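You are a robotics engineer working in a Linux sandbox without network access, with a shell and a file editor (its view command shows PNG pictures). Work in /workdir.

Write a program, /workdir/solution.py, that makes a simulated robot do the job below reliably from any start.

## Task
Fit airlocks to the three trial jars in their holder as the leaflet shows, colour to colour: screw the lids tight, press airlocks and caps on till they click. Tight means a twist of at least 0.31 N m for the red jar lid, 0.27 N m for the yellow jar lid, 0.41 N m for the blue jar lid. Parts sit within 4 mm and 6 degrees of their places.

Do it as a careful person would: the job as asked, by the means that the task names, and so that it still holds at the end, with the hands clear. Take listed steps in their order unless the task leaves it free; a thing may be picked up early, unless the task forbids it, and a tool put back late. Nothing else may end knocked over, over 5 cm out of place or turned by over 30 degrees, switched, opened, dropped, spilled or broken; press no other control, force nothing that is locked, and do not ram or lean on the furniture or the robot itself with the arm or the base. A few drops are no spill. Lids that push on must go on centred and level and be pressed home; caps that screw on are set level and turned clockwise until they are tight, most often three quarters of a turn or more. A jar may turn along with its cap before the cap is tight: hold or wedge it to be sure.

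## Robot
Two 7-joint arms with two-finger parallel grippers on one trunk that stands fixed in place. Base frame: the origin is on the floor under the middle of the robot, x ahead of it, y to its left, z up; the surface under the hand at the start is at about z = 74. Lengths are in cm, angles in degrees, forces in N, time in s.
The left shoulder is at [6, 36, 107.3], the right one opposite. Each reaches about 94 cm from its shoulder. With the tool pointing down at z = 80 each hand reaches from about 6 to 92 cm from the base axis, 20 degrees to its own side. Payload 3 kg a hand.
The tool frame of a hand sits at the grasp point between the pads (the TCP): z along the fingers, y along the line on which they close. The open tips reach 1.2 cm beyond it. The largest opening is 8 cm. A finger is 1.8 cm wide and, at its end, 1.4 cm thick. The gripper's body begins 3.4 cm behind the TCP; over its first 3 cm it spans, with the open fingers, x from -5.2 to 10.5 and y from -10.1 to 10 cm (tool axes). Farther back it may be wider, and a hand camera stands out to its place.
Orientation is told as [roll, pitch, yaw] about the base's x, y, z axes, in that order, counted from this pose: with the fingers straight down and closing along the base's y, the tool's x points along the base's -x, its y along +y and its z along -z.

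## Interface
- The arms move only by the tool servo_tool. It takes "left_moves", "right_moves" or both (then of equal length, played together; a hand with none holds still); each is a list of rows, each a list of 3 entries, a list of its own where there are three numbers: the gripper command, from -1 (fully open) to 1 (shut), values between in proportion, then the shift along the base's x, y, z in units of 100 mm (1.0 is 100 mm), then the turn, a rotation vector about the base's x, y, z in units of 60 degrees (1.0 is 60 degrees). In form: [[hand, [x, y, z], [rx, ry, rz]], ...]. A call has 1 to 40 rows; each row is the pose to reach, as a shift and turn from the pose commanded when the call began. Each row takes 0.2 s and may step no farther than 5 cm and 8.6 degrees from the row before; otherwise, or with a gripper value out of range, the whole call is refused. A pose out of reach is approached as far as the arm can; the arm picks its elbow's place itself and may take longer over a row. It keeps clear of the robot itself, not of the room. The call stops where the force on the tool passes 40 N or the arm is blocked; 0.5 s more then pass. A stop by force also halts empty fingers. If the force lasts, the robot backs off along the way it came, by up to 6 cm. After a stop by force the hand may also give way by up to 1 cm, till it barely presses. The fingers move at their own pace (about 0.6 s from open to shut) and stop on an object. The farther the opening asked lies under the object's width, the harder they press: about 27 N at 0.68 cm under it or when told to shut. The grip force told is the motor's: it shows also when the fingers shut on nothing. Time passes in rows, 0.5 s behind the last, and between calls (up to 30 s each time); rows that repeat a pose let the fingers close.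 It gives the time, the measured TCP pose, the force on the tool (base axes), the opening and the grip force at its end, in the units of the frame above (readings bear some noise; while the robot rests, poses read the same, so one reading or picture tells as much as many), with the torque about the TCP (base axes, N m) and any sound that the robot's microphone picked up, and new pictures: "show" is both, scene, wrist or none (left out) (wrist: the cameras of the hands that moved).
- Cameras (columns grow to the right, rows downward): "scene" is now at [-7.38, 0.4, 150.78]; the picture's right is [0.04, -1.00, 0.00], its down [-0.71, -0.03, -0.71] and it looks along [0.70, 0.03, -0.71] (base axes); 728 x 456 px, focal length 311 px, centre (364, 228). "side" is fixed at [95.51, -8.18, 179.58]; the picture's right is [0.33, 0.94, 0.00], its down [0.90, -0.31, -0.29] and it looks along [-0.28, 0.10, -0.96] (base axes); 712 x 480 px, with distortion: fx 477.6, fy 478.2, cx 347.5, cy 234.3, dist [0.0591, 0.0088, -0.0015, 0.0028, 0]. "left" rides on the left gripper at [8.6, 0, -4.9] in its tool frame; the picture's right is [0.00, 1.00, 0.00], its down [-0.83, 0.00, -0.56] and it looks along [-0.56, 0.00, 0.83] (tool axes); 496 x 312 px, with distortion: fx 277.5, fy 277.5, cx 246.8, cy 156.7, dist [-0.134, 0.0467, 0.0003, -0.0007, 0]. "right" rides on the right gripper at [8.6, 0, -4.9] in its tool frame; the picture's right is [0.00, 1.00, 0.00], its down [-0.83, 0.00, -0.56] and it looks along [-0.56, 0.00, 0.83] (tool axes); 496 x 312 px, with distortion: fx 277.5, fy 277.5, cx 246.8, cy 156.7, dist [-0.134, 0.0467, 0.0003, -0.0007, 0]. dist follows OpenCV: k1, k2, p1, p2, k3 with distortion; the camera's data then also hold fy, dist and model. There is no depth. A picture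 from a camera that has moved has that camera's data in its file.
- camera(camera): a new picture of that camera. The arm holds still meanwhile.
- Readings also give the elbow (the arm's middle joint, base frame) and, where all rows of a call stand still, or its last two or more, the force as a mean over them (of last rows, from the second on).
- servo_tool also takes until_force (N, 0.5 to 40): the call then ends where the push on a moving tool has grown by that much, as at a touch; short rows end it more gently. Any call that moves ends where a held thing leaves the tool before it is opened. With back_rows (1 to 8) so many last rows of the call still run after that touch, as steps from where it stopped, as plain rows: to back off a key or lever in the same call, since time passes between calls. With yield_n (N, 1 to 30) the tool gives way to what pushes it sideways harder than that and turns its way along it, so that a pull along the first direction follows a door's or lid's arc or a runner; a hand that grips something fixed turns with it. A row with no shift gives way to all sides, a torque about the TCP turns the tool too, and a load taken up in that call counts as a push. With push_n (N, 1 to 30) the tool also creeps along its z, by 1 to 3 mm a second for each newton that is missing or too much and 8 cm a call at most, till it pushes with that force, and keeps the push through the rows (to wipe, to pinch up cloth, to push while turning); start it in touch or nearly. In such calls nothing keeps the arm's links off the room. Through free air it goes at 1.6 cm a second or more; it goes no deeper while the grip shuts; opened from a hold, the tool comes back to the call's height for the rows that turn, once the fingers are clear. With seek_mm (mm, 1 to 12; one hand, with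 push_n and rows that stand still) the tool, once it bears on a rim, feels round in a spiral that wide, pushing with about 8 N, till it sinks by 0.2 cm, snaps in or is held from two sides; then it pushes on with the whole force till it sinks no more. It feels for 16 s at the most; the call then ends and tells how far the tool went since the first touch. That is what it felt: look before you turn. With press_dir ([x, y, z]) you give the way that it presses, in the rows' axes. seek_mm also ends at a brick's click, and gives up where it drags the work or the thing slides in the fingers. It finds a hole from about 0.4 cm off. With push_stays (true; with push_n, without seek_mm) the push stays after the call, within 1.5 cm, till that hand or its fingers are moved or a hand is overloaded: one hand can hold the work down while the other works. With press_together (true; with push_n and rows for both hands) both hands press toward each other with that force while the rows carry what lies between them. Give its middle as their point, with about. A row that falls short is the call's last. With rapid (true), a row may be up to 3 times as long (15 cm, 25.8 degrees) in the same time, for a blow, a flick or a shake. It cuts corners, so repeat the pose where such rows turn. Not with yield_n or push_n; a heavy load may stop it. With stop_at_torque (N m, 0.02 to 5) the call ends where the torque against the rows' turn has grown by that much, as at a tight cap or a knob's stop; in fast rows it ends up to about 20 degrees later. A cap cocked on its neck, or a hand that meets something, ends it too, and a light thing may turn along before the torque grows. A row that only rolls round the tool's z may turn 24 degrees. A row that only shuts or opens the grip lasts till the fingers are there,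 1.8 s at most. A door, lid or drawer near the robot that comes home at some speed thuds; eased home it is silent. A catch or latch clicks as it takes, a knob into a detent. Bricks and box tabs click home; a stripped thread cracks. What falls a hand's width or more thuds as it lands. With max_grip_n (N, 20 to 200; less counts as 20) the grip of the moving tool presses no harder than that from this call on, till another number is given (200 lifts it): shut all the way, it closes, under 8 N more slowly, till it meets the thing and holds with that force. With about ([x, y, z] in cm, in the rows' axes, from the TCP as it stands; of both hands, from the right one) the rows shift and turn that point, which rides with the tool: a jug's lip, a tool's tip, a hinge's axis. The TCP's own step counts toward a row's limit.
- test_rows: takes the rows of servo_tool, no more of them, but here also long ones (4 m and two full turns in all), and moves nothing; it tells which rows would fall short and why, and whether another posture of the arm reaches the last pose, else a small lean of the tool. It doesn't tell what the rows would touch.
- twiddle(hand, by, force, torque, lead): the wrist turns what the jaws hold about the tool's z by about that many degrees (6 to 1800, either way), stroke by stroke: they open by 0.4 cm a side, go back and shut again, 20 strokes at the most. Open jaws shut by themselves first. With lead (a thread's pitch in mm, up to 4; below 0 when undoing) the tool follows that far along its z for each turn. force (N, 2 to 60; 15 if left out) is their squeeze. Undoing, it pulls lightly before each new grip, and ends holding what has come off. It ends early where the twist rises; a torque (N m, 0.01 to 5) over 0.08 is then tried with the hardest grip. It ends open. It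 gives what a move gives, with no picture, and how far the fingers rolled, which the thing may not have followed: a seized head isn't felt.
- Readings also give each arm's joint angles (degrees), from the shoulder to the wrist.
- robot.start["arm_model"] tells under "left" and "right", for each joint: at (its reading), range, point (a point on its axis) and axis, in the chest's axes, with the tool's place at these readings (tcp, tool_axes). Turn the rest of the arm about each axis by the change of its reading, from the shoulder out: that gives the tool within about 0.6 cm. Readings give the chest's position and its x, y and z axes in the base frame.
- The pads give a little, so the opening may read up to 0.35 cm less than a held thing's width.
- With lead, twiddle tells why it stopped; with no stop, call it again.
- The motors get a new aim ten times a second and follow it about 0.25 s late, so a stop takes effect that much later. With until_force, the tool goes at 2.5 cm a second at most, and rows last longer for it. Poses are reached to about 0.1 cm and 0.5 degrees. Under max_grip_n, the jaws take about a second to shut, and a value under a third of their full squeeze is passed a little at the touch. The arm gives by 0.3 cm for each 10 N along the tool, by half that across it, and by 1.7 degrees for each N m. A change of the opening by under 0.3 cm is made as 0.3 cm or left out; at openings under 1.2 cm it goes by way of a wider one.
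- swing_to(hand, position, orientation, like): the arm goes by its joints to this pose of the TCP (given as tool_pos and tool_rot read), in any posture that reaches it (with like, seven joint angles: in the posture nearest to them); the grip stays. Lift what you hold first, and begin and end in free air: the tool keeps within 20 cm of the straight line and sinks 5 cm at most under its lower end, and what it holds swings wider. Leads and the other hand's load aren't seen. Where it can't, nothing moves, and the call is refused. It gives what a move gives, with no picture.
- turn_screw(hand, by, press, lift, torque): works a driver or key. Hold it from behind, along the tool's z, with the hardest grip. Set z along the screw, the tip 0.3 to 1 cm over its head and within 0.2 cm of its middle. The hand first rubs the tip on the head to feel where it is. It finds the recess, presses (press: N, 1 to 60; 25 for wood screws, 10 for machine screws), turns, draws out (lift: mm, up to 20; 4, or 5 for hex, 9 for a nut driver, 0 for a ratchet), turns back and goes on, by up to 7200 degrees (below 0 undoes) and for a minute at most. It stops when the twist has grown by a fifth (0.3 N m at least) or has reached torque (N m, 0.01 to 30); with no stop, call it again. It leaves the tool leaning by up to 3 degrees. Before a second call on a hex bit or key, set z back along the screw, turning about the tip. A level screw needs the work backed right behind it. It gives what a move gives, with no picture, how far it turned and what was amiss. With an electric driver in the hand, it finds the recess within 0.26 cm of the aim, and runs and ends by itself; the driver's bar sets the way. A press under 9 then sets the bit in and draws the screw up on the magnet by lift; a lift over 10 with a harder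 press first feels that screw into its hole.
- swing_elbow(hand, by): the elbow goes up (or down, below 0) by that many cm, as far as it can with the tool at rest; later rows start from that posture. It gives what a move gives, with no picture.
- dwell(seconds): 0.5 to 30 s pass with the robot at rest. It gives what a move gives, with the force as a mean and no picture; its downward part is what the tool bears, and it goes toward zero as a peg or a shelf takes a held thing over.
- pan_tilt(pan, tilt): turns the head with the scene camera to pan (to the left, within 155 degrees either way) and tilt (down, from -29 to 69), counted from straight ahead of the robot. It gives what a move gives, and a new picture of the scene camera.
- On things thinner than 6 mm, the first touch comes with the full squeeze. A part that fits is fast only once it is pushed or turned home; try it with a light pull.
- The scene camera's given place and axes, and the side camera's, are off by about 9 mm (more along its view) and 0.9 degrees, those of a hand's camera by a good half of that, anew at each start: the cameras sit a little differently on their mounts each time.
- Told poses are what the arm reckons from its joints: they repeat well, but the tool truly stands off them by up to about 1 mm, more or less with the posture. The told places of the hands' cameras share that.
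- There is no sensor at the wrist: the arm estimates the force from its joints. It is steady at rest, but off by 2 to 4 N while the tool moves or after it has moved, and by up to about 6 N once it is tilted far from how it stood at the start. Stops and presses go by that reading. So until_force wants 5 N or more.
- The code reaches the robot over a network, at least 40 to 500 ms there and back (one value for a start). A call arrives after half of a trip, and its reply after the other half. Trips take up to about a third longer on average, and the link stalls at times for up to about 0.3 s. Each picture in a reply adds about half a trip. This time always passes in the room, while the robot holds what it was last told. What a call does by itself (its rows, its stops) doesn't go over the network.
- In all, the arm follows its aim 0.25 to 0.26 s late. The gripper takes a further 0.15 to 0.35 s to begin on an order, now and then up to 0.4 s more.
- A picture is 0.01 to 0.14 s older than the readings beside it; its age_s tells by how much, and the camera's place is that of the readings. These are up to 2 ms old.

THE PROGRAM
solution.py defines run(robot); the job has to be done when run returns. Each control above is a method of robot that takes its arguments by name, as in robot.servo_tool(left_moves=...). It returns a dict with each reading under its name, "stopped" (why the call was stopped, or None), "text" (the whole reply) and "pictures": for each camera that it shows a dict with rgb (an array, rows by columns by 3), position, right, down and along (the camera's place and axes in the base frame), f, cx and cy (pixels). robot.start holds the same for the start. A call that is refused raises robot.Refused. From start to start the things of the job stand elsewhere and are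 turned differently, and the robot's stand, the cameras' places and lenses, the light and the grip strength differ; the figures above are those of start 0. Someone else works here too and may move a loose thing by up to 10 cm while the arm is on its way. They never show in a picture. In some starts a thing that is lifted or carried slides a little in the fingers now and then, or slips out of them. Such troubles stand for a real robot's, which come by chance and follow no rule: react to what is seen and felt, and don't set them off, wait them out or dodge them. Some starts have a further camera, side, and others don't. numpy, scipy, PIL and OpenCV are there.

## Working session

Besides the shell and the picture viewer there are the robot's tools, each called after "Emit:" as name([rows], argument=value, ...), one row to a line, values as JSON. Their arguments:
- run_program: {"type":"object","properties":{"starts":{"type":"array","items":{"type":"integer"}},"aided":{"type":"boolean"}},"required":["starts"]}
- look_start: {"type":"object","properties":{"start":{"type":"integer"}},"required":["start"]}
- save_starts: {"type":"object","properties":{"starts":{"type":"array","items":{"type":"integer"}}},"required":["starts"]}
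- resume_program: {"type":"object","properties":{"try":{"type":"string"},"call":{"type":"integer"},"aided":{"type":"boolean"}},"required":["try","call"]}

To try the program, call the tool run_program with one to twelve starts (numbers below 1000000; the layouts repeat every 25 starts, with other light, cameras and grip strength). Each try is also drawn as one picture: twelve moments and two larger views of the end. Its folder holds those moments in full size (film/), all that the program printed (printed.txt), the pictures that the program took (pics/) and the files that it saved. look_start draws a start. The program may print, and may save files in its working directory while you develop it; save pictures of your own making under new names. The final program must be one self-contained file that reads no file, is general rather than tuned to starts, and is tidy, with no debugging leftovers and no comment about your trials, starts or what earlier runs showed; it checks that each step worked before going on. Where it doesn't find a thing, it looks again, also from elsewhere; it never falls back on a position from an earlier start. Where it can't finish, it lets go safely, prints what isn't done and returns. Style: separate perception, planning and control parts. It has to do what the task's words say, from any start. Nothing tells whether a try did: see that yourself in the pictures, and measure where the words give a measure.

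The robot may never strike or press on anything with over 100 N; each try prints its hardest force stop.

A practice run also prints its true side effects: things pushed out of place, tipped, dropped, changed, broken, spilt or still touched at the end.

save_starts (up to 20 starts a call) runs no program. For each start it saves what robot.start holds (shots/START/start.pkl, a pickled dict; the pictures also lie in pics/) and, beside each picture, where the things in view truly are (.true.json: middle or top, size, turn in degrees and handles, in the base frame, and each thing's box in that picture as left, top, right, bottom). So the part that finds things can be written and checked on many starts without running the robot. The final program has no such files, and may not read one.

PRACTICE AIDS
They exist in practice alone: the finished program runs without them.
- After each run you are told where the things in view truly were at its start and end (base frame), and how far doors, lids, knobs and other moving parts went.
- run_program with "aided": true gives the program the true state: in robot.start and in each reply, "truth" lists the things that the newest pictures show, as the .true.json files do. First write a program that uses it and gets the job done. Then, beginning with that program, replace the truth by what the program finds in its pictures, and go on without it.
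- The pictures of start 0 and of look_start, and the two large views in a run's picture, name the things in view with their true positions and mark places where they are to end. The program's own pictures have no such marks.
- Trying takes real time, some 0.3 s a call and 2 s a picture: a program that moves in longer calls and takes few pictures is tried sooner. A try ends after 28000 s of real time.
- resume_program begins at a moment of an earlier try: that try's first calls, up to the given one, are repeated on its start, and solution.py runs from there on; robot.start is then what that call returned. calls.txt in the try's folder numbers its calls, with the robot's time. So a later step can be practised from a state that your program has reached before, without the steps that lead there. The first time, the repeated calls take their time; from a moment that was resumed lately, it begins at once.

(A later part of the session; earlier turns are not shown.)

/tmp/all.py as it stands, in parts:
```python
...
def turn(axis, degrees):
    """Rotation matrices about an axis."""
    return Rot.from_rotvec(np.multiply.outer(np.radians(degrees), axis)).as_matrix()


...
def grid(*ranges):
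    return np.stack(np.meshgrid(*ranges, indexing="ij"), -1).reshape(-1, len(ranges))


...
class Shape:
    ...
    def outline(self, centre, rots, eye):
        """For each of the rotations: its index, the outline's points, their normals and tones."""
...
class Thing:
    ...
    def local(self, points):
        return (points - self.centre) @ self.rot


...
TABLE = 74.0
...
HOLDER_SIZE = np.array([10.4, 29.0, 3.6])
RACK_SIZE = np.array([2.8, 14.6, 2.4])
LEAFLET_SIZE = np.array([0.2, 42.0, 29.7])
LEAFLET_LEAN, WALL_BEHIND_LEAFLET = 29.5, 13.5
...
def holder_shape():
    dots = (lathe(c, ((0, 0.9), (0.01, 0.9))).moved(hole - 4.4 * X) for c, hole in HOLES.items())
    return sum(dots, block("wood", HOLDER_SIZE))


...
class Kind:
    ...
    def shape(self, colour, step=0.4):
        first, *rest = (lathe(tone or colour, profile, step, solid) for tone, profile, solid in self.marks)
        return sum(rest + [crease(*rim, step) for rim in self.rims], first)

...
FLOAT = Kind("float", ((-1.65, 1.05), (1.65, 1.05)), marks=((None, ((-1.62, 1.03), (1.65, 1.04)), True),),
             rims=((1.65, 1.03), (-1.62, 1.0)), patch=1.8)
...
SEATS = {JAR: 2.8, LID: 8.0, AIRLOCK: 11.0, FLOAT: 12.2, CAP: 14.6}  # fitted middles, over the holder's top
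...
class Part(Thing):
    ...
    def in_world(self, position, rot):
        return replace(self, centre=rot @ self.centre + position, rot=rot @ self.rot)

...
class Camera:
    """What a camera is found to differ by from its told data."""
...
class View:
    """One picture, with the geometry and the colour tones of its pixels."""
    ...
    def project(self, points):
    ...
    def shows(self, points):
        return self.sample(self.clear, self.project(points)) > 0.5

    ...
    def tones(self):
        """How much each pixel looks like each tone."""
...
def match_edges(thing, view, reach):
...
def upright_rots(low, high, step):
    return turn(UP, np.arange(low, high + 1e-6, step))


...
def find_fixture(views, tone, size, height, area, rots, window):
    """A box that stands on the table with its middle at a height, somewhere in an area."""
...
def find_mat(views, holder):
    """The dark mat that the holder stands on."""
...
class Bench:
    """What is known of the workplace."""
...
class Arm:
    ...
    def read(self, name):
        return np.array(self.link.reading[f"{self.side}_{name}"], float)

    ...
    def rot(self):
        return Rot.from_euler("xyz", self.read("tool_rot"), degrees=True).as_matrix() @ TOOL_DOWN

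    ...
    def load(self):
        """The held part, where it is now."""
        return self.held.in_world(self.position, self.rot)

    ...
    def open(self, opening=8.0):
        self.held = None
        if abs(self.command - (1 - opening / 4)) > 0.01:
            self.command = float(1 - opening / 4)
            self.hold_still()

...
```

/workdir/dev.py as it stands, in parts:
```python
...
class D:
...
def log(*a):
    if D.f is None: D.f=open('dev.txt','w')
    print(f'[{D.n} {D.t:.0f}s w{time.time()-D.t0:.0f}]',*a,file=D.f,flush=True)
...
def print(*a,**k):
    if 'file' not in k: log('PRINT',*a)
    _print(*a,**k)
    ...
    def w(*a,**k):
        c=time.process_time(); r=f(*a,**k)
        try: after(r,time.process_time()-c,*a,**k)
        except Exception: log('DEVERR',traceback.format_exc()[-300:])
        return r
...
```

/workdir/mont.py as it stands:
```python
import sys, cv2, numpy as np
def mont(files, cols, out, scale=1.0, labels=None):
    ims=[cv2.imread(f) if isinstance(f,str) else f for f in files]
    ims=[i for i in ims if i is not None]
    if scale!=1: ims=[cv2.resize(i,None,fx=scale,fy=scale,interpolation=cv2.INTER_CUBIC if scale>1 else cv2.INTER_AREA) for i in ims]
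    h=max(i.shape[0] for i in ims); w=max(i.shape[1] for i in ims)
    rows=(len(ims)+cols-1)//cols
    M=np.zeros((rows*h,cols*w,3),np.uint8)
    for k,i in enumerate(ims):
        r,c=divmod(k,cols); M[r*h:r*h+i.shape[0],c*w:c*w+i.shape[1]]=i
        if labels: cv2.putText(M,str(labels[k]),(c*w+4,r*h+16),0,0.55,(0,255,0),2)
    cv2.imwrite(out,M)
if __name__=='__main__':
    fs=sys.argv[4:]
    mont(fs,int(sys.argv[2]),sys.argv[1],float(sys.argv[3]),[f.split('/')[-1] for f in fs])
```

```bash
cd /workdir && grep -v '^      ' runs/018_start4/dev.txt | sed -n '38,215p' | sed -E 's/^\[([0-9]+) [0-9]+s (w[0-9]+)\]/\1 \2/; s/ +/ /g; s/\[ /[/g; s/ \]/]/g' | cut -c1-170
```

```text
210 w649 held v82 red cap r0.90 at [76.13 -4.44 79.72] t1.7 ERR[-0.07 0.06 0.12] t0 moved [0.03 0.01 -0.04] 1.8 w3.77
210 w649 PRINT there is no place to put the red cap down
212 w654 held v83 red cap r0.89 at [76.1 -4.45 82.8] t1.3 ERR[-0.1 0.05 0.2] t0 moved [0.04 -0. -0.03] 0.4 w3.77
213 w663 feel 6 short 7.99 [76.2 -4.43 76.47] F [-1.9 0.8 1.3] red cap r0.89 at [76.13 -4.38 75.79] t1.3 ERR[-0.07 0.12 0.19] t0
214 w666 way 0.1s free 3.0 n2
255 w778 find_parts 17s v84..101 missing [] 
255 w784 PLAN 6.3s red cap -> None right cost 0.11 open 5.5 w3.9 off [0. 0. 0.8] slant 0 lean 0
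259 w814 rest v102 red cap r0.91 at [76.18 -4.46 75.7] t0.5 ERR[-0.02 0.04 0.1] t0 moved [0. 0.07 0.1] 0
261 w817 feel 10 short 0.04 [76.14 -4.48 76.5] F [-1.1 -0.5 1.] None
262 w819 shut 3.77/3.90 F29.0
264 w824 held v103 red cap r0.88 at [76.08 -4.42 79.78] t1.9 ERR[-0.12 0.08 0.18] t0 moved [0.12 -0.01 -0.06] 1.9 w3.77
268 w843 feel 6 short 0.61 [35.01 18.97 75.55] F [-0.5 -1.6 1.9] red cap r0.88 at [34.95 18.93 74.81] t0.1 ERR[-0.15 -0.07 0.21] t1
270 w846 PLAN 0.6s yellow jar -> yellow left cost 0.37 open 7.2 w5.6 off [0. 0. 2.8] slant 45 lean 45
271 w847 way 0.0s free 3.0 n2
277 w880 rest v104 yellow jar r0.88 at [73.33 44.9 76.76] t91.2 ERR[0.03 -0. -0.04] t90 moved [0.05 0. -0.04] 1
279 w916 feel 10 short 0.04 [73.6 47.68 76.74] F [0.4 3.2 5.] None
280 w936 shut 5.56/5.60 F29.1
285 w979 held v105 yellow jar r0.90 at [59.76 1.02 86.51] t0.9 ERR[-0.04 -0.08 0.21] t1 moved [0.07 -0.02 -0.06] 0.8 w5.56
287 w984 held v106 yellow jar r0.89 at [59.35 1. 85.5] t0.0 ERR[-0.05 0. 0.3] t1 moved [0.01 -0.01 -0.01] 0.0 w5.56
289 w991 feel 7 short 2.79 [59.41 1.06 86.68] F [0.1 -0.5 2.1] yellow jar r0.89 at [59.54 1.07 83.89] t0.1 ERR[-0.06 -0.03 0.29] t0
292 w1002 feel 7 short 0.57 [59.5 0.99 84.46] F [0.1 -1.2 2.6] yellow jar r0.89 at [59.63 1. 81.67] t0.2 ERR[0.03 -0. 0.27] t0
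295 w1009 check v107 yellow jar r0.80 at [59.53 1.02 81.61] t0.6 ERR[-0.17 0.02 0.21] t0
295 w1010 PLAN 0.7s red jar -> red right cost 0.10 open 7.2 w5.6 off [0. 0. 2.8] slant 0 lean 0
296 w1012 way 0.1s free 3.0 n2
299 w1020 way 0.1s free 3.0 n2
303 w1032 rest v108 red jar r0.15 at [72.14 3.79 80.37] t0.9 ERR[3.84 6.29 -0.03] t0 moved [0.36 -1.45 -0.03] 1
303 w1032 PRINT the red jar isn't where it was
312 w1064 find_parts 1s v109..112 missing [] 
312 w1064 PLAN 0.6s red jar -> red left cost 0.10 open 7.2 w5.6 off [0. 0. 2.8] slant 0 lean 0
312 w1064 way 0.0s free 3.0 n2
314 w1072 way 0.1s free 3.0 n2
318 w1080 rest v113 red jar r0.82 at [68.03 -2.64 80.44] t0.1 ERR[-0.27 -0.14 0.04] t0 moved [-0.24 -0.09 0.04] 0
320 w1084 feel 10 short 0.04 [68.02 -2.68 83.26] F [0.6 0.6 2.3] None
321 w1088 shut 5.51/5.60 F29.4
326 w1116 held v114 red jar r0.88 at [59.24 10.48 86.6] t0.1 ERR[-0.06 -0.12 0.1] t0 moved [0.11 0.04 -0.12] 0.1 w5.51
328 w1121 held v115 red jar r0.84 at [59.62 10.45 85.52] t0.1 ERR[-0.08 -0.05 0.12] t0 moved [-0.01 -0. 0.] 0.1 w5.51
330 w1131 feel 7 short 0.49 [59.78 10.6 84.29] F [0.1 0.1 1.7] red jar r0.84 at [59.67 10.51 81.58] t0.3 ERR[-0.03 -0.09 0.18] t0
333 w1137 check v116 red jar r0.66 at [59.81 10.57 81.4] t2.5 ERR[0.11 0.07 -0.] t0
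333 w1138 PLAN 0.8s blue jar -> blue left cost 0.10 open 7.2 w5.6 off [0. 0. 2.8] slant 0 lean 0
338 w1150 rest v117 blue jar r0.80 at [75.08 20.49 80.45] t0.4 ERR[-0.02 -0.21 0.05] t0 moved [-0.04 -0.19 0.04] 0
340 w1153 feel 10 short 0.16 [75.04 20.62 83.2] F [0.9 0.1 0.7] None
341 w1158 shut 5.46/5.60 F28.8
346 w1177 held v118 blue jar r0.83 at [59.53 -8.46 86.69] t0.6 ERR[-0.07 -0.16 0.19] t1 moved [0.12 -0.02 -0.14] 0.4 w5.46
348 w1189 feel 7 short 0.50 [59.67 -8.63 84.25] F [0.8 1.1 2.3] blue jar r0.83 at [59.63 -8.62 81.6] t0.1 ERR[-0.07 -0.12 0.2] t0
351 w1196 check v119 blue jar r0.60 at [59.71 -8.76 81.37] t3.5 ERR[-0.09 -0.26 -0.03] t0
351 w1197 PLAN 0.3s yellow lid -> yellow left cost 0.15 open 7.1 w5.5 off [0. 0. 0.45] slant 0 lean 0
355 w1205 rest v120 yellow lid r0.87 at [63.45 20.92 76.03] t0.9 ERR[-0.05 -0.08 0.13] t0 moved [0.01 -0.02 0.07] 1
357 w1208 feel 10 short 0.03 [63.45 20.96 76.47] F [0. -0.2 1.4] None
358 w1211 shut 5.41/5.50 F29.2
363 w1231 held v121 yellow lid r0.75 at [59.53 1.12 90.1] t0.9 ERR[-0.07 -0.08 -0.] t1 moved [-0.1 0.02 0.14] 1.1 w5.41
363 w1231 base v121 yellow jar r0.70 at [59.56 1.01 81.4] t0.0 ERR[-0.14 0.01 0.] t0 moved [0.03 -0. 0.]
365 w1239 feel 7 short 0.84 [59.59 0.87 87.73] F [0.8 -0.3 1.5] yellow lid r0.75 at [59.61 1. 87.14] t0.1 ERR[-0.09 -0.1 -0.06] t1
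366 w1256 roll 290 [59.64 0.87 87.47] q7 -160.7 [0.46 0.13 -0.11] ('yellow trial jar', 81.4, 77.0) ('yellow jar lid', 86.9, 141.0) ('jar holder', 76.8, -90.0)
370 w1270 shut 5.41/5.50 F28.6
371 w1289 roll 290 [59.77 0.86 87.28] q7 -161.9 [0.18 -0.07 -0.06] ('yellow trial jar', 81.4, 18.0) ('yellow jar lid', 86.6, -149.0) ('jar holder', 76.8, -90.0)
375 w1304 shut 5.41/5.50 F28.4
376 w1320 roll 290 [59.89 0.8 87.33] q7 -163.0 [-0.14 0.16 0.01] ('yellow trial jar', 81.4, 93.0) ('yellow jar lid', 86.6, -79.0) ('jar holder', 76.8, -90.0)
379 w1327 check v122 yellow lid r0.81 at [59.94 0.82 86.67] t0.9 ERR[-0.06 -0.08 0.07] t0
379 w1327 PLAN 0.4s blue lid -> blue left cost 0.15 open 7.1 w5.5 off [0. 0. 0.45] slant 0 lean 0
384 w1341 rest v123 blue lid r0.85 at [55.12 27.65 76.] t1.1 ERR[-0.08 -0.15 0.1] t0 moved [-0.03 -0.09 0.05] 1
386 w1344 feel 10 short 0.04 [55.1 27.62 76.43] F [0.2 0.4 1.7] None
387 w1347 shut 5.41/5.50 F28.8
392 w1362 held v124 blue lid r0.79 at [59.72 -8.61 90.32] t2.4 ERR[-0.08 -0.01 0.02] t1 moved [-0.17 0.03 0.] 2.3 w5.41
392 w1362 base v124 blue jar r0.70 at [59.65 -8.48 81.4] t0.1 ERR[-0.15 0.02 0.] t0 moved [-0.06 0.28 0.]
394 w1370 feel 7 short 1.03 [59.69 -8.7 87.76] F [0. 0.3 0.7] blue lid r0.79 at [59.74 -8.52 87.32] t0.1 ERR[-0.06 -0.02 0.02] t3
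395 w1386 roll 290 [59.83 -8.58 87.51] q7 -162.8 [0.38 -0.12 -0.02] ('blue trial jar', 81.4, -1.0) ('blue jar lid', 87.0, -157.0)
399 w1398 shut 5.41/5.50 F28.9
400 w1415 roll 290 [59.98 -8.52 87.37] q7 -163.2 [0.48 -0.07 -0.05] ('blue trial jar', 81.5, -9.0) ('blue jar lid', 86.7, -87.0)
404 w1428 shut 5.41/5.50 F29.5
405 w1446 roll 290 [60.03 -8.55 87.49] q7 -164.5 [0.32 -0.03 0.02] ('blue trial jar', 81.5, 104.0) ('blue jar lid', 86.7, -17.0)
408 w1452 check v125 blue lid r0.82 at [59.78 -8.57 86.7] t0.8 ERR[-0.02 0.03 0.1] t0
408 w1452 PLAN 0.4s red lid -> red left cost 0.15 open 7.1 w5.5 off [0. 0. 0.45] slant 0 lean 0
413 w1462 rest v126 red lid r0.85 at [63.53 29.86 76.01] t1.3 ERR[0.03 -0.14 0.11] t0 moved [0.09 -0.11 0.05] 1
415 w1465 feel 10 short 0.07 [63.59 29.82 76.41] F [0.7 0.3 1.1] None
416 w1468 shut 5.41/5.50 F29.0
421 w1492 held v127 red lid r0.74 at [59.81 10.7 90.18] t0.5 ERR[-0.09 0. -0.02] t1 moved [-0.08 0.03 0.06] 0.5 w5.41
421 w1492 base v127 red jar r0.69 at [59.63 10.5 81.4] t0.0 ERR[-0.07 0. 0.] t0 moved [-0.18 -0.07 0.]
423 w1501 feel 7 short 0.89 [59.62 10.28 87.66] F [0.2 -0.8 0.9] red lid r0.74 at [59.61 10.41 87.19] t0.3 ERR[-0.09 -0.09 -0.01] t1
424 w1520 roll 290 [59.68 10.29 87.39] q7 -161.0 [0.27 0.25 -0.04] ('red trial jar', 81.4, -155.0) ('red jar lid', 86.9, -121.0)
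428 w1533 shut 5.41/5.50 F28.8
429 w1549 roll 290 [59.75 10.47 87.2] q7 -161.8 [0.32 -0.2 -0.06] ('red trial jar', 81.4, 145.0) ('red jar lid', 86.6, -51.0)
433 w1562 shut 5.38/5.50 F29.4
434 w1576 roll 290 [59.88 10.34 87.14] q7 -162.9 [-0.3 0.01 -0.1] ('red trial jar', 81.4, -142.0) ('red jar lid', 86.6, 19.0)
437 w1582 check v128 red lid r0.85 at [59.95 10.38 86.71] t0.7 ERR[0.05 -0.02 0.11] t0
437 w1582 TIGHTEN red
443 w1592 base v129 red lid r0.80 at [59.77 10.32 86.61] t0.2 ERR[-0.13 -0.08 0.01] t0 moved [-0.18 -0.06 0.01]
443 w1592 way 0.0s free 3.0 n2
447 w1603 feel 10 short 0.03 [59.09 10.32 84.1] F [-1.8 0.7 0.6] None
448 w1607 shut 5.54/5.60 F29.1
449 w1611 tw 0.3 0.12 [0.4, -0.3, 1.2] 19.0 -142.0
450 w1616 feel 10 short 0.08 [59.84 10.36 87.1] F [1.6 0. 3.3] None
451 w1621 shut 5.41/5.50 F29.3
452 w1625 tw 0.13 -0.3 [3.1, -4.0, 1.5] 15.0 -143.0
453 w1629 tw 0.25 -0.45 [3.3, -3.7, 3.2] 9.0 -143.0
454 w1634 tw 0.37 -0.51 [0.9, -4.7, 2.3] 4.0 -143.0
458 w1646 TIGHTEN yellow
460 w1650 base v130 yellow lid r0.79 at [59.76 0.73 86.61] t0.2 ERR[-0.14 -0.07 0.01] t0 moved [-0.18 -0.09 0.01]
463 w1657 feel 10 short 0.06 [59.1 0.77 84.14] F [-1.8 1.7 0.7] None
464 w1660 shut 5.54/5.60 F29.1
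465 w1664 tw 0.0 -0.03 [0.9, 0.8, 1.6] -79.0 92.0
466 w1668 feel 10 short 0.02 [59.74 0.74 87.1] F [0.6 0.4 2.2] None
467 w1674 shut 5.36/5.50 F29.0
468 w1677 tw 0.26 -0.24 [2.4, -3.5, 1.8] -84.0 92.0
469 w1681 tw 0.41 -0.51 [2.3, -4.9, 2.6] -89.0 92.0
470 w1685 tw 0.34 -0.56 [1.4, -5.8, 2.1] -94.0 91.0
474 w1697 TIGHTEN blue
479 w1713 base v131 blue lid r0.89 at [59.94 -8.54 86.6] t0.1 ERR[0.14 0.06 0.] t0 moved [0.16 0.04 0.]
483 w1724 feel 10 short 0.04 [59.26 -8.5 84.11] F [-0.6 0.3 -0.4] None
484 w1728 shut 5.46/5.60 F28.8
485 w1732 tw -0.15 0.2 [-0.2, 0.6, -0.4] -17.0 104.0
486 w1737 feel 10 short 0.09 [59.98 -8.53 87.18] F [-1.7 2.5 0.6] None
487 w1744 shut 5.38/5.50 F28.8
488 w1749 tw -0.58 0.39 [1.5, -3.1, -0.3] -22.0 103.0
489 w1753 tw -0.87 0.42 [0.9, -3.3, -0.2] -27.0 102.0
490 w1757 tw -0.97 0.73 [1.5, -2.9, -0.4] -32.0 102.0
494 w1769 PLAN 0.6s yellow airlock -> yellow right cost 0.40 open 4.9 w3.3 off [0. 0. 2.4] slant 70 lean 20
495 w1771 way 0.1s free 3.0 n2
500 w1786 rest v132 yellow airlock r0.78 at [73.32 -38.82 75.72] t92.7 ERR[0.12 -0.02 0.02] t90 moved [0.04 0.09 0.07] 3
502 w1790 feel 10 short 0.05 [75.71 -38.85 75.58] F [-0.9 0.7 1.7] None
503 w1792 shut 3.22/3.30 F29.2
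508 w1813 held v133 yellow airlock r0.64 at [59.81 0.57 93.87] t1.4 ERR[0.21 -0.13 0.07] t3 moved [0.12 0.04 -0.14] 1.1 w3.2
508 w1813 base v133 yellow lid r0.76 at [60.16 0.57 86.6] t0.2 ERR[0.26 -0.23 -0.] t0 moved [0.4 -0.16 -0.01]
510 w1818 held v134 yellow airlock r0.58 at [60.16 0.49 92.92] t0.2 ERR[0.26 -0.21 0.02] t4 moved [0.07 0.01 -0.07] 0.0 w3.2
510 w1818 base v134 yellow lid r0.61 at [60.27 0.29 86.59] t0.3 ERR[0.37 -0.51 -0.01] t0 moved [0.11 -0.28 -0.01]
512 w1828 feel 7 short 0.56 [60.18 0.53 92.35] F [-2.4 0.3 2.2] yellow airlock r0.58 at [60.32 0.36 89.86] t0.1 ERR[0.22 -0.24 0.06] t4
513 w1840 heard snap
513 w1840 feel 22 short 1.48 [60.19 0.61 92.23] F [-2.1 0.3 3.9] yellow airlock r0.58 at [60.35 0.43 89.74] t0.6 ERR[0.25 -0.17 0.04] t2
516 w1848 check v135 yellow airlock r0.43 at [60.52 -0.28 89.84] t4.6 ERR[0.72 -1.28 0.24] t0
516 w1849 PLAN 1.4s red airlock -> red right cost 0.00 open 4.9 w3.3 off [0. 0. 2.4] slant 30 lean 30
517 w1852 way 0.2s free 3.0 n2
522 w1862 rest v136 red airlock r0.61 at [73.01 -24.02 79.37] t0.9 ERR[0.01 -0.02 0.07] t0 moved [-0.05 0.04 0.06] 1
524 w1865 feel 10 short 0.05 [73. -24.07 81.72] F [-0.3 -0.6 1.2] None
525 w1869 shut 3.25/3.30 F28.8
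530 w1883 held v137 red airlock r0.64 at [59.72 10.07 94.09] t0.2 ERR[-0.08 -0.13 0.19] t1 moved [0.1 -0.01 -0.2] 0.3 w3.25
530 w1883 base v137 red lid r0.81 at [59.94 10.23 86.61] t0.1 ERR[-0.06 -0.07 0.01] t0 moved [0.17 -0.09 0.]
532 w1892 feel 7 short 0.69 [60.03 10.42 92.22] F [-4.6 -0.3 -0.3] red airlock r0.64 at [59.96 10.26 89.99] t0.2 ERR[-0.04 -0.14 0.19] t1
533 w1906 heard snap
533 w1906 feel 22 short 1.46 [60.04 10.37 92.08] F [-4.5 -0.8 0.6] red airlock r0.64 at [59.97 10.23 89.85] t0.2 ERR[-0.13 -0.17 0.15] t0
536 w1912 check v138 red airlock r0.49 at [59.99 10.27 89.7] t1.7 ERR[-0.01 -0.03 0.1] t0
536 w1914 PLAN 2.5s blue airlock -> None right cost 1.21 open 4.9 w3.3 off [0.7 0. -0.8] slant 70 lean 21
541 w1926 rest v139 blue airlock r0.69 at [69.85 -15.47 76.71] t92.6 ERR[0.05 -0.17 0.01] t90 moved [-0.1 -0.01 0.06] 4
543 w1929 feel 10 short 0.07 [69.84 -14.73 77.45] F [-0.5 -0.7 -1.] None
544 w1933 shut 3.22/3.30 F28.9
546 w1938 held v140 blue airlock r0.71 at [69.86 -15.39 80.72] t93.8 ERR[0.06 0.01 0.12] t90 moved [0.13 0.01 -0.03] 1.1 w3.22
547 w1945 REFUSED swing_to was refused: it found no way there; nothing moved
547 w1945 PRINT swing_to was refused: it found no way there; nothing moved
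550 w1953 held v141 blue airlock r0.65 at [69.84 -15.36 104.4] t92.5 ERR[0.04 -0.06 0.3] t90 moved [0.02 0.03 -0.11] 1.2 w3.22
550 w1956 REFUSED swing_to was refused: it found no way there; nothing moved
551 w1967 feel 6 short 0.08 [69.89 -14.66 90.04] F [-1.4 -1.4 -1.4] blue airlock r0.65 at [69.88 -15.31 89.45] t92.5 ERR[-0.02 -0.01 0.25] t90
591 w2060 base v144 red airlock r0.38 at [59.91 10.26 89.61] t0.3 ERR[-0.09 -0.04 0.01] t0 moved [-0.12 -0.06 0.01]
591 w2061 base v153 yellow airlock r0.29 at [60.14 -0.02 89.6] t0.1 ERR[0.34 -1.02 -0.] t0 moved [-0.42 0.21 -0.]
591 w2061 base v153 blue lid r0.79 at [59.62 -8.5 86.6] t0.3 ERR[-0.08 -0. 0.] t0 moved [-0.36 -0.02 0.]
591 w2070 find_parts 9s v142..159 missing [] 
591 w2075 PLAN 5.2s blue airlock -> None right cost 1.11 open 4.9 w3.3 off [0.3 0. -0.8] slant 70 lean 20
595 w2094 rest v160 blue airlock r0.68 at [69.9 -15.44 76.7] t92.7 ERR[0. -0.14 -0.] t90 moved [-0.06 -0. 0.05] 6
597 w2098 feel 10 short 0.09 [69.97 -14.71 77.05] F [-1.7 -1.2 -2.9] None
598 w2100 shut 3.17/3.30 F29.0
600 w2106 held v161 blue airlock r0.65 at [69.89 -15.33 80.91] t93.0 ERR[-0.01 -0.03 0.31] t90 moved [0.19 0.02 -0.12] 0.5 w3.17
601 w2113 REFUSED swing_to was refused: it found no way there; nothing moved
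601 w2113 PRINT swing_to was refused: it found no way there; nothing moved
603 w2118 held v162 blue airlock r0.65 at [69.92 -15.3 104.91] t92.6 ERR[0.02 -0. 0.31] t90 moved [0.06 0.01 -0.03] 0.4 w3.17
603 w2120 REFUSED swing_to was refused: it found no way there; nothing moved
604 w2134 feel 6 short 0.14 [70.02 -14.66 89.91] F [-2.5 -0.8 0.3] blue airlock r0.65 at [69.94 -15.25 89.78] t92.6 ERR[0.04 0.05 0.28] t90
605 w2136 heard thud
643 w2222 base v165 red airlock r0.39 at [59.99 10.32 89.62] t0.4 ERR[-0.01 0.02 0.02] t0 moved [-0.03 0. 0.02]
643 w2222 base v174 yellow airlock r0.33 at [60.34 -0.01 89.6] t0.2 ERR[0.54 -1.01 -0.] t0 moved [-0.22 0.22 -0.]
643 w2222 base v174 blue lid r0.79 at [59.62 -8.5 86.6] t0.2 ERR[-0.08 -0. 0.] t0 moved [-0.36 -0.02 0.]
643 w2232 find_parts 10s v163..180 missing [] 
643 w2238 PLAN 5.5s blue airlock -> None right cost 1.09 open 4.9 w3.3 off [0.3 0. -0.8] slant 70 lean 20
647 w2258 rest v181 blue airlock r0.68 at [69.94 -15.43 76.71] t92.8 ERR[0.04 -0.13 0.01] t90 moved [-0.13 0.02 0.06] 6
649 w2261 feel 10 short 0.07 [70.05 -14.64 77.1] F [-1.8 1.1 -2.5] None
650 w2263 shut 3.17/3.30 F29.6
652 w2269 held v182 blue airlock r0.64 at [69.95 -15.27 80.86] t92.5 ERR[0.05 0.03 0.26] t90 moved [0.23 0.02 -0.12] 0.5 w3.17
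653 w2275 REFUSED swing_to was refused: it found no way there; nothing moved
653 w2275 PRINT swing_to was refused: it found no way there; nothing moved
655 w2281 held v183 blue airlock r0.65 at [70. -15.25 104.95] t91.7 ERR[0.1 0.05 0.45] t90 moved [0.05 0.02 -0.1] 0.8 w3.17
655 w2283 REFUSED swing_to was refused: it found no way there; nothing moved
656 w2298 feel 6 short 0.04 [70.1 -14.66 90.02] F [-0.9 -0.5 1.7] blue airlock r0.65 at [70.03 -15.27 89.95] t91.7 ERR[0.03 0.03 0.45] t90
```

```bash
cd /workdir && cat > lg.sh <<'E'
#!/bin/bash
# lg.sh run from to [grep -v pattern]
grep -v '^      ' runs/$1/dev.txt | sed -E 's/^\[([0-9]+) [0-9]+s (w[0-9]+)\]/\1/; s/ +/ /g; s/\[ /[/g; s/ \]/]/g' | awk -v a=$2 -v b=$3 '$1>=a && $1<=b' | grep -Ev "${4:-zzzz}" | cut -c1-${W:-160}
E
chmod +x lg.sh; ./lg.sh 018_start4 790 1400 'base v.*(lid|red airlock r0.3)|way|find_parts|feel 10|shut' | head -90; grep -n -B1 -A1 -i refus runs/018_start4/calls.txt | head; ls runs/018_start4
```

```text
801 base v237 yellow airlock r0.32 at [60.34 0.01 89.6] t0.1 ERR[0.54 -0.99 0.] t0 moved [-0.23 0.23 0.]
801 PLAN 0.8s white float -> yellow right cost 2.44 open 3.7 w2.1 off [0.7 0. 1.2] slant 70 lean 20
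805 rest v244 white float r0.91 at [64.97 -35.15 75.11] t89.7 ERR[0.07 -0.05 0.11] t90 moved [0.05 0.03 0.06] 0
814 held v245 white float r0.75 at [60.71 -0.45 97.55] t10.7 ERR[0.21 -0.25 -0.15] t179 moved [0.16 0.03 -0.21] 10.9 w1.98
814 hollow v245 end-1 0.15
814 base v245 yellow airlock r0.74 at [60.07 0.75 89.6] t0.2 ERR[0.27 -0.25 0.] t0 moved [-0.49 0.97 0.]
816 held v246 white float r0.66 at [60.06 0.65 97.68] t2.2 ERR[0.16 -0.25 -0.12] t170 moved [0.01 0.01 -0.04] 2.4 w1.98
816 hollow v246 end-1 0.18
816 base v246 yellow airlock r0.56 at [60.53 0.26 89.62] t0.1 ERR[0.73 -0.74 0.02] t0 moved [0.46 -0.49 0.01]
818 held v247 white float r0.66 at [60.53 0.29 96.65] t0.4 ERR[0.23 -0.31 -0.15] t171 moved [0.01 -0.01 0.01] 0.1 w1.98
818 hollow v247 end-1 0.15
818 base v247 yellow airlock r0.82 at [59.95 0.83 89.6] t0.1 ERR[0.15 -0.17 0.] t0 moved [-0.58 0.57 -0.01]
820 held v248 white float r0.58 at [60.03 0.79 96.62] t0.1 ERR[0.23 -0.31 -0.18] t172 moved [0. -0. -0.05] 0.0 w1.98
820 hollow v248 end-1 0.11
820 base v248 yellow airlock r0.75 at [59.95 0.85 89.6] t0.0 ERR[0.15 -0.15 -0.] t0 moved [-0. 0.03 -0.01]
820 PRINT the white float can't be fitted as it is held
822 held v249 white float r0.68 at [59.96 0.84 99.65] t179.5 ERR[0.16 -0.26 -0.15] t172 moved [-0.06 -0. 0.04] 0.5 w1.98
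822 hollow v249 end1 0.11
825 feel 6 short 0.87 [44.13 -26.07 76.07] F [-0.7 0.2 -0.5] white float r0.68 at [42.95 -26.05 75.52] t90.1 ERR[-0.15 0.05 0.32] t97
868 base v252 yellow airlock r0.49 at [59.75 1. 89.61] t0.1 ERR[-0.05 -0. 0.01] t0 moved [-0.21 0.15 0.01]
868 PLAN 8.5s white float -> yellow left cost 1.72 open 3.7 w2.1 off [0.4 0. 1.7] slant 90 lean 0
874 rest v268 white float r0.75 at [43.06 -26.14 75.04] t90.8 ERR[-0.04 -0.04 -0.06] t90 moved [-0.04 0.03 -0.01] 1
874 hollow v268 end1 0.20
874 PLAN 9.6s white float -> yellow left cost 1.72 open 3.7 w2.1 off [0.4 0. 1.7] slant 90 lean 1
878 rest v269 white float r0.83 at [42.83 -26.14 75.06] t89.7 ERR[-0.27 -0.04 -0.04] t90 moved [-0.24 -0. 0.02] 0
878 hollow v269 end1 1.08
878 PLAN 10.1s white float -> yellow right cost 1.71 open 3.7 w2.1 off [0.4 0. 1.7] slant 80 lean 10
886 rest v270 white float r0.84 at [43.19 -26.13 75.06] t89.6 ERR[0.09 -0.03 -0.04] t90 moved [0.36 0.01 -0.] 1
894 held v271 white float r0.63 at [43.15 -26.17 88.72] t84.0 ERR[0.05 -0.07 0.32] t90 moved [0.04 0.06 -0.2] 5.5 w2.0
894 hollow v271 end-1 0.82
895 feel 6 short 1.54 [41.61 -26.17 75.5] F [-0.4 2.4 -1.1] white float r0.63 at [43.27 -26.23 75.25] t84.1 ERR[0.07 -0.03 0.25] t90
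937 base v283 yellow airlock r0.48 at [59.81 1.02 89.62] t0.3 ERR[0.01 0.02 0.02] t0 moved [-0.13 0.18 0.02]
937 PLAN 8.6s white float -> yellow right cost 1.72 open 3.7 w2.1 off [0.4 0. 1.7] slant 80 lean 10
941 rest v290 white float r0.80 at [43.19 -26.18 75.05] t89.8 ERR[0.09 -0.08 0.05] t90 moved [0.04 0.01 0.] 1
948 held v291 white float r0.60 at [43.18 -26.17 88.67] t83.9 ERR[-0.02 -0.07 0.27] t90 moved [0.04 0.03 -0.2] 5.9 w2.0
948 hollow v291 end-1 0.80
949 feel 6 short 1.57 [41.56 -26.13 75.45] F [-0.8 -1. -1.] white float r0.60 at [43.25 -26.18 75.24] t83.9 ERR[0.05 -0.08 0.24] t90
990 base v294 yellow airlock r0.46 at [59.76 1.01 89.61] t0.3 ERR[-0.04 0.01 0.01] t0 moved [-0.18 0.16 0.01]
990 PLAN 8.9s white float -> yellow left cost 1.72 open 3.7 w2.1 off [0.4 0. 1.7] slant 90 lean 0
996 rest v310 white float r0.73 at [43.11 -26.21 75.03] t91.0 ERR[-0.09 -0.11 0.03] t90 moved [-0.08 -0.02 -0.02] 2
996 hollow v310 end1 0.10
1005 held v311 white float r0.83 at [59.75 0.53 97.74] t5.7 ERR[-0.25 -0.47 0.24] t1 moved [0.12 -0.04 -0.39] 5.6 w2.0
1005 hollow v311 end1 0.07
1005 base v311 yellow airlock r0.00 at [59.94 0.84 89.6] t0.0 ERR[0.14 -0.16 -0.] t0 moved [0. 0. 0.]
1005 PRINT the yellow stack isn't as it was left
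1007 held v312 white float r0.81 at [59.77 0.59 100.72] t5.0 ERR[-0.23 -0.31 0.12] t1 moved [-0.02 -0.02 0.09] 0.8 w2.0
1007 hollow v312 end1 0.09
1008 feel 6 short 7.20 [59.84 0.51 94.5] F [0.1 -3.6 -1.4] white float r0.81 at [59.81 0.62 92.92] t4.9 ERR[-0.19 -0.38 0.12] t1
1049 base v315 yellow airlock r0.45 at [59.78 1.02 89.61] t0.1 ERR[-0.02 0.02 0.01] t0 moved [-0.17 0.17 0.02]
1049 PLAN 15.2s white float -> yellow right cost 1.36 open 3.7 w2.1 off [0. 0. 1.7] slant 0 lean 0
1052 rest v331 white float r0.91 at [68.05 -22.74 76.72] t0.7 ERR[-0.05 -0.04 0.12] t0 moved [-0.05 -0.03 0.07] 1
1052 hollow v331 end1 0.05
1060 held v332 white float r0.80 at [60.08 0.88 97.73] t2.4 ERR[-0.02 -0.02 0.03] t1 moved [-0.12 0. -0.04] 2.3 w2.03
1060 hollow v332 end1 0.09
1060 base v332 yellow airlock r0.44 at [59.87 1.08 89.6] t0.0 ERR[0.07 0.08 -0.] t0 moved [-0.08 0.22 0.]
1062 feel 7 short 0.70 [59.8 0.99 95.71] F [0.5 0.2 -2.] white float r0.80 at [59.88 1.08 94.05] t0.2 ERR[-0.02 -0.02 -0.05] t2
1065 feel 7 short 0.72 [60.03 0.99 95.73] F [-2.1 -0.7 -1.4] white float r0.80 at [60.12 1.08 94.07] t0.1 ERR[0.02 0.08 -0.03] t2
1068 feel 7 short 0.71 [59.6 0.98 95.72] F [-0.4 1.2 0.8] white float r0.80 at [59.69 1.07 94.06] t0.1 ERR[-0.01 -0.03 -0.04] t2
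1071 feel 7 short 0.73 [59.98 1.27 95.74] F [0.1 0.8 -0.3] white float r0.80 at [60.07 1.36 94.08] t0.1 ERR[0.07 0.06 -0.02] t1
1074 feel 7 short 0.68 [59.71 0.77 95.69] F [-0.5 -0.2 -2.1] white float r0.80 at [59.81 0.86 94.03] t0.3 ERR[0.01 0.06 -0.07] t1
1077 feel 7 short 0.71 [59.68 1.25 95.72] F [-0.3 1.3 -0.8] white float r0.80 at [59.77 1.33 94.06] t0.3 ERR[0.07 0.03 -0.04] t1
1080 feel 7 short 0.71 [59.94 0.77 95.72] F [-2.5 1.7 -1.3] white float r0.80 at [60.03 0.86 94.06] t0.2 ERR[0.03 0.06 -0.04] t1
1084 held v333 white float r0.76 at [59.81 1.09 97.64] t1.1 ERR[0.01 -0.01 0.04] t1 moved [0.06 0.01 -0.04] 1.3 w2.03
1084 hollow v333 end1 0.10
1084 base v333 yellow airlock r0.41 at [59.82 1.09 89.6] t0.0 ERR[0.02 -0.01 -0.] t0 moved [-0.05 0.01 0.]
1086 feel 7 short 1.78 [60.27 1.06 96.83] F [-1.7 0.5 0.3] white float r0.76 at [60.34 1.13 95.2] t0.1 ERR[-0.06 0.03 0.] t2
1089 feel 7 short 0.68 [59.39 1.02 95.73] F [-2.2 0.5 0.5] white float r0.76 at [59.45 1.09 94.1] t0.1 ERR[-0.05 -0.01 0.] t2
1092 feel 7 short 1.77 [60.05 1.48 96.82] F [-2.6 0.8 1.4] white float r0.76 at [60.12 1.55 95.19] t0.2 ERR[0.02 0.05 -0.01] t2
1095 feel 7 short 0.66 [59.61 0.65 95.71] F [-1.2 2.4 -0.1] white float r0.76 at [59.67 0.71 94.08] t0.5 ERR[-0.03 0.01 -0.02] t1
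1098 feel 7 short 1.78 [59.56 1.45 96.83] F [-0.8 3.7 -1.1] white float r0.76 at [59.63 1.52 95.2] t0.2 ERR[0.03 0.02 0.] t2
1101 feel 7 short 1.80 [60.08 0.58 96.85] F [-2.2 2.4 -1.] white float r0.76 at [60.14 0.65 95.22] t0.3 ERR[0.04 0.05 0.02] t1
1103 PRINT the white float doesn't go into its seat
1105 held v334 white float r0.78 at [59.78 1.07 100.68] t0.4 ERR[-0.02 -0.03 -0.02] t1 moved [0.02 -0. 0.01] 0.2 w2.03
1105 hollow v334 end1 0.11
1108 feel 6 short 0.42 [34.96 36.95 77.3] F [-2.1 0.4 0.] white float r0.78 at [35. 37.02 75.67] t0.1 ERR[-0. 0.02 -0.03] t1
1151 base v346 yellow airlock r0.47 at [59.81 1.04 89.62] t0.4 ERR[0.01 -0.06 0.02] t0 moved [-0. -0.04 0.02]
1151 PLAN 10.8s white float -> red right cost 1.43 open 3.7 w2.1 off [0. 0. 1.7] slant 20 lean 20
1154 rest v353 white float r0.81 at [67.84 -9.16 76.7] t0.7 ERR[0.14 -0.06 0.1] t0 moved [0.18 -0.03 0.05] 1
1154 hollow v353 end1 0.14
1154 PLAN 5.7s blue airlock -> None right cost 1.03 open 4.9 w3.3 off [0.3 0. -0.8] slant 70 lean 20
1159 rest v354 blue airlock r0.65 at [70.11 -15.4 76.68] t92.8 ERR[0.01 -0.2 -0.02] t90 moved [-0.07 -0.02 0.02] 5
1164 held v355 blue airlock r0.65 at [70.17 -15.28 80.81] t92.8 ERR[0.07 -0.08 0.31] t90 moved [0.19 0.03 -0.11] 0.3 w3.17
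1167 held v356 blue airlock r0.63 at [70.12 -15.26 104.86] t92.4 ERR[0.02 -0.06 0.26] t90 moved [0.02 -0. -0.01] 0.5 w3.17
1168 feel 6 short 0.06 [70.25 -14.69 90.03] F [-0.4 1.7 0.1] blue airlock r0.63 at [70.17 -15.29 89.85] t92.4 ERR[0.07 0.01 0.25] t90
1169 heard thud
1207 base v359 red airlock r0.40 at [60. 10.34 89.62] t0.3 ERR[0. 0.04 0.02] t0 moved [-0.02 0.01 0.02]
1207 base v359 yellow airlock r0.45 at [59.79 1.03 89.62] t0.2 ERR[-0.01 -0.07 0.02] t0 moved [-0.02 -0.05 0.02]
1207 PLAN 4.8s white float -> red right cost 1.72 open 3.7 w2.1 off [0.4 0. 1.7] slant 90 lean 0
1211 rest v375 white float r0.39 at [57.26 -43.38 75.05] t89.9 ERR[-10.44 -34.28 -1.55] t0 moved [0.08 -0.16 0.] 0
1211 hollow v375 end1 0.17
calls.txt
dev.txt
film
film.png
log.pkl
pics
printed.txt
solution.py
```

```bash
cd /workdir && cat > dl.py <<'E'
import glob,pickle,sys,os
src=''.join(open(f).read() for f in sorted(glob.glob('/workdir/src/*.py')))
open('/tmp/all.py','w').write(src); exec(compile(src,'/tmp/all.py','exec'))
np.set_printoptions(suppress=True,linewidth=200,precision=2)
from mont import mont
KINDS={k.name:k for k in SEATS}
NAMES={'jar':'%s trial jar','lid':'%s jar lid','airlock':'%s airlock','cap':'%s airlock cap'}
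def unp(t): k=KINDS[t[0]]; return Part(k.shape(t[1]),t[2].copy(),t[3].copy(),t[4],k,t[1])
def bench_of(S):
    hs=holder_shape(); shapes=[hs[hs.point[:,2]>HOLDER_SIZE[2]/2-.01],None,None,None]
    return Bench(*[Thing(s,*f) for s,f in zip(shapes,S['fix'])],[unp(t) for t in S['loose']],{c:[unp(t) for t in s] for c,s in S['stacks'].items()})
class Log:
    def __init__(s,run): s.__dict__.update(pickle.load(open(f'/workdir/runs/{run}/log.pkl','rb')))
    def view(s,i,cam=None):
        d=s.views[i]; v=View.__new__(View); v.rgb=cv2.imdecode(d['png'],1); v.camera=cam or Camera(*map(np.copy,d['cam'])); v.tool=d['tool']; v.opening=d['opening']; v.__dict__.update(d['g'])
        v.smooth=cv2.GaussianBlur(v.rgb,(0,0),0.7); v.side=d['side']; v.truth=d['truth']; v.idx=i; v.n=d['n']; return v
def tru(v,p):
    T=[t for t in v.truth or [] if (t['name']=='white float' if p.kind is FLOAT else t['name']==NAMES[p.kind.name]%p.colour)]
    return min(T,key=lambda t:np.linalg.norm(t['centre']-p.centre),default=None)
def overlay(v,things,S=1,col=(0,255,0),r=4):
    im=cv2.resize(v.rgb[:,:,::-1],None,fx=S,fy=S,interpolation=cv2.INTER_CUBIC)
    for t in things:
        _,P,N,_=t.shape.outline(t.centre,t.rot[None],v.position)
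        for p in v.project(P[v.shows(P)]): cv2.circle(im,tuple(np.int32(((p+.5)*S-.5)*8)),r,col,-1,cv2.LINE_AA,3)
    return im
def resid(t,V,key,reach=.3,acc=None):
    acc={} if acc is None else acc
    for v in V:
        e=match_edges(t,v,reach)
        if e is None: continue
        for p,n,o,w in zip(t.local(e.point),e.normal@t.rot,e.offset,e.weight):
            if w>.5: acc.setdefault(key(p,n),[]).append(o)
    return acc
def show(acc): return ' '.join(f'{k}:{np.median(a):.3f}~{np.std(a):.2f}({len(a)})' for k,a in sorted(acc.items()) if len(a)>5)
def out(ims,cols,labels=None,name='v/a.png'):
    if os.path.exists(name): os.remove(name)
    mont(ims,cols,name,1.0,labels)
E
python3 - <<'E'
from dl import *
L=Log('018_start4'); ims=[]; I=[19,105,121,133,134,135,137,245,247,271,311,332]
for i in I:
    v=L.view(i); T=[unp(r[2]).in_world(*v.tool) if r[0]=='held' else unp(r[2]) for r in L.recs if r[3]==i]
    ims.append(overlay(v,T))
out(ims,3,I)
E
```

```text
(no output)
```

View /workdir/v/a.png

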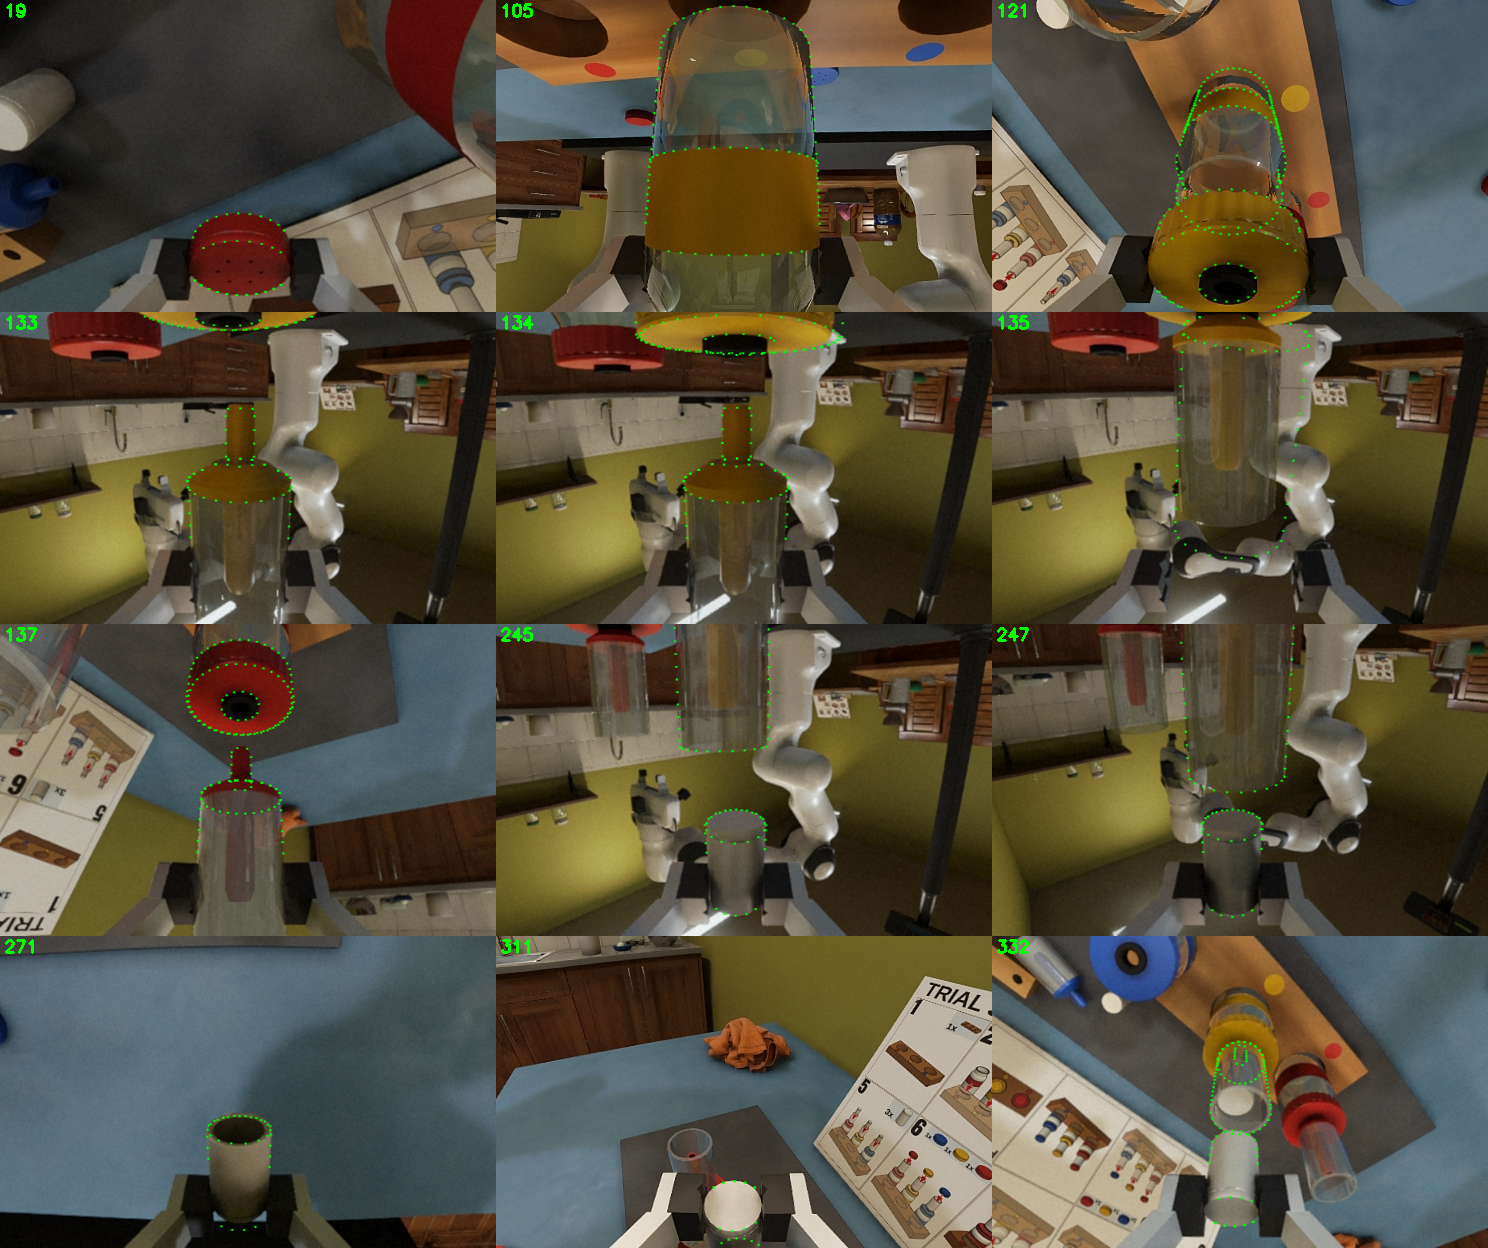

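```bash
cd /workdir && python3 - <<'E'
from dl import *
L=Log('018_start16'); cams={s:Camera(*map(np.copy,L.views[k]['cam'])) for s,k in(('left',18),('right',27))}
print(cams)
V=[L.view(i,cams[L.views[i]['side']]) for i in range(18)]
h=Thing(holder_shape(),np.array([59.01,-3.92,76.8]),np.eye(3))
area = h.centre + grid(np.arange(-25, 45), np.arange(-50, 50), [0])
area = area[np.any(np.abs(h.local(area)) > HOLDER_SIZE / 2 + 3, 1), :2]
rack = find_fixture(V, "wood", RACK_SIZE, TABLE + 2.2, area, upright_rots(-90, 90, 10), 2.5)
leaflet = find_fixture(V, "white", LEAFLET_SIZE, TABLE + 13.05, area, upright_rots(-45, 45, 5) @ turn(Y, LEAFLET_LEAN), 15)
mat=find_mat(V,h)
for t in(mat,rack,leaflet): print(t and (t.rating,h.local(t.centre)))
sc=sorted(glob.glob('runs/018_start16/pics/*scene*.png')); print(sc[:3])
out([cv2.resize(cv2.imread(sc[1]),(496,312))]+[overlay(V[i],[t for t in(mat,rack,leaflet) if t]) for i in(2,14,16)]+[cv2.cvtColor(V[i].tones[t],8) for i,t in((16,'wood'),(16,'mat'))],3)
E
```

```text
{'left': Camera(offset=array([0.18, 0.34, 1.11, 0.  , 0.01, 0.01]), cast=array([ 0.25, -0.25])), 'right': Camera(offset=array([ 0.5 , -0.23,  0.21,  0.  ,  0.01, -0.  ]), cast=array([ 0.25, -0.25]))}
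(0.06880131002964852, array([ 8.04, 19.79, -2.3 ]))
(0.24098539254758866, array([25.44, 53.7 , -0.6 ]))
(0.5312518413139908, array([29.51,  0.62, 10.25]))
['runs/018_start16/pics/000_scene.png', 'runs/018_start16/pics/003_scene.png', 'runs/018_start16/pics/052_scene.png']
```

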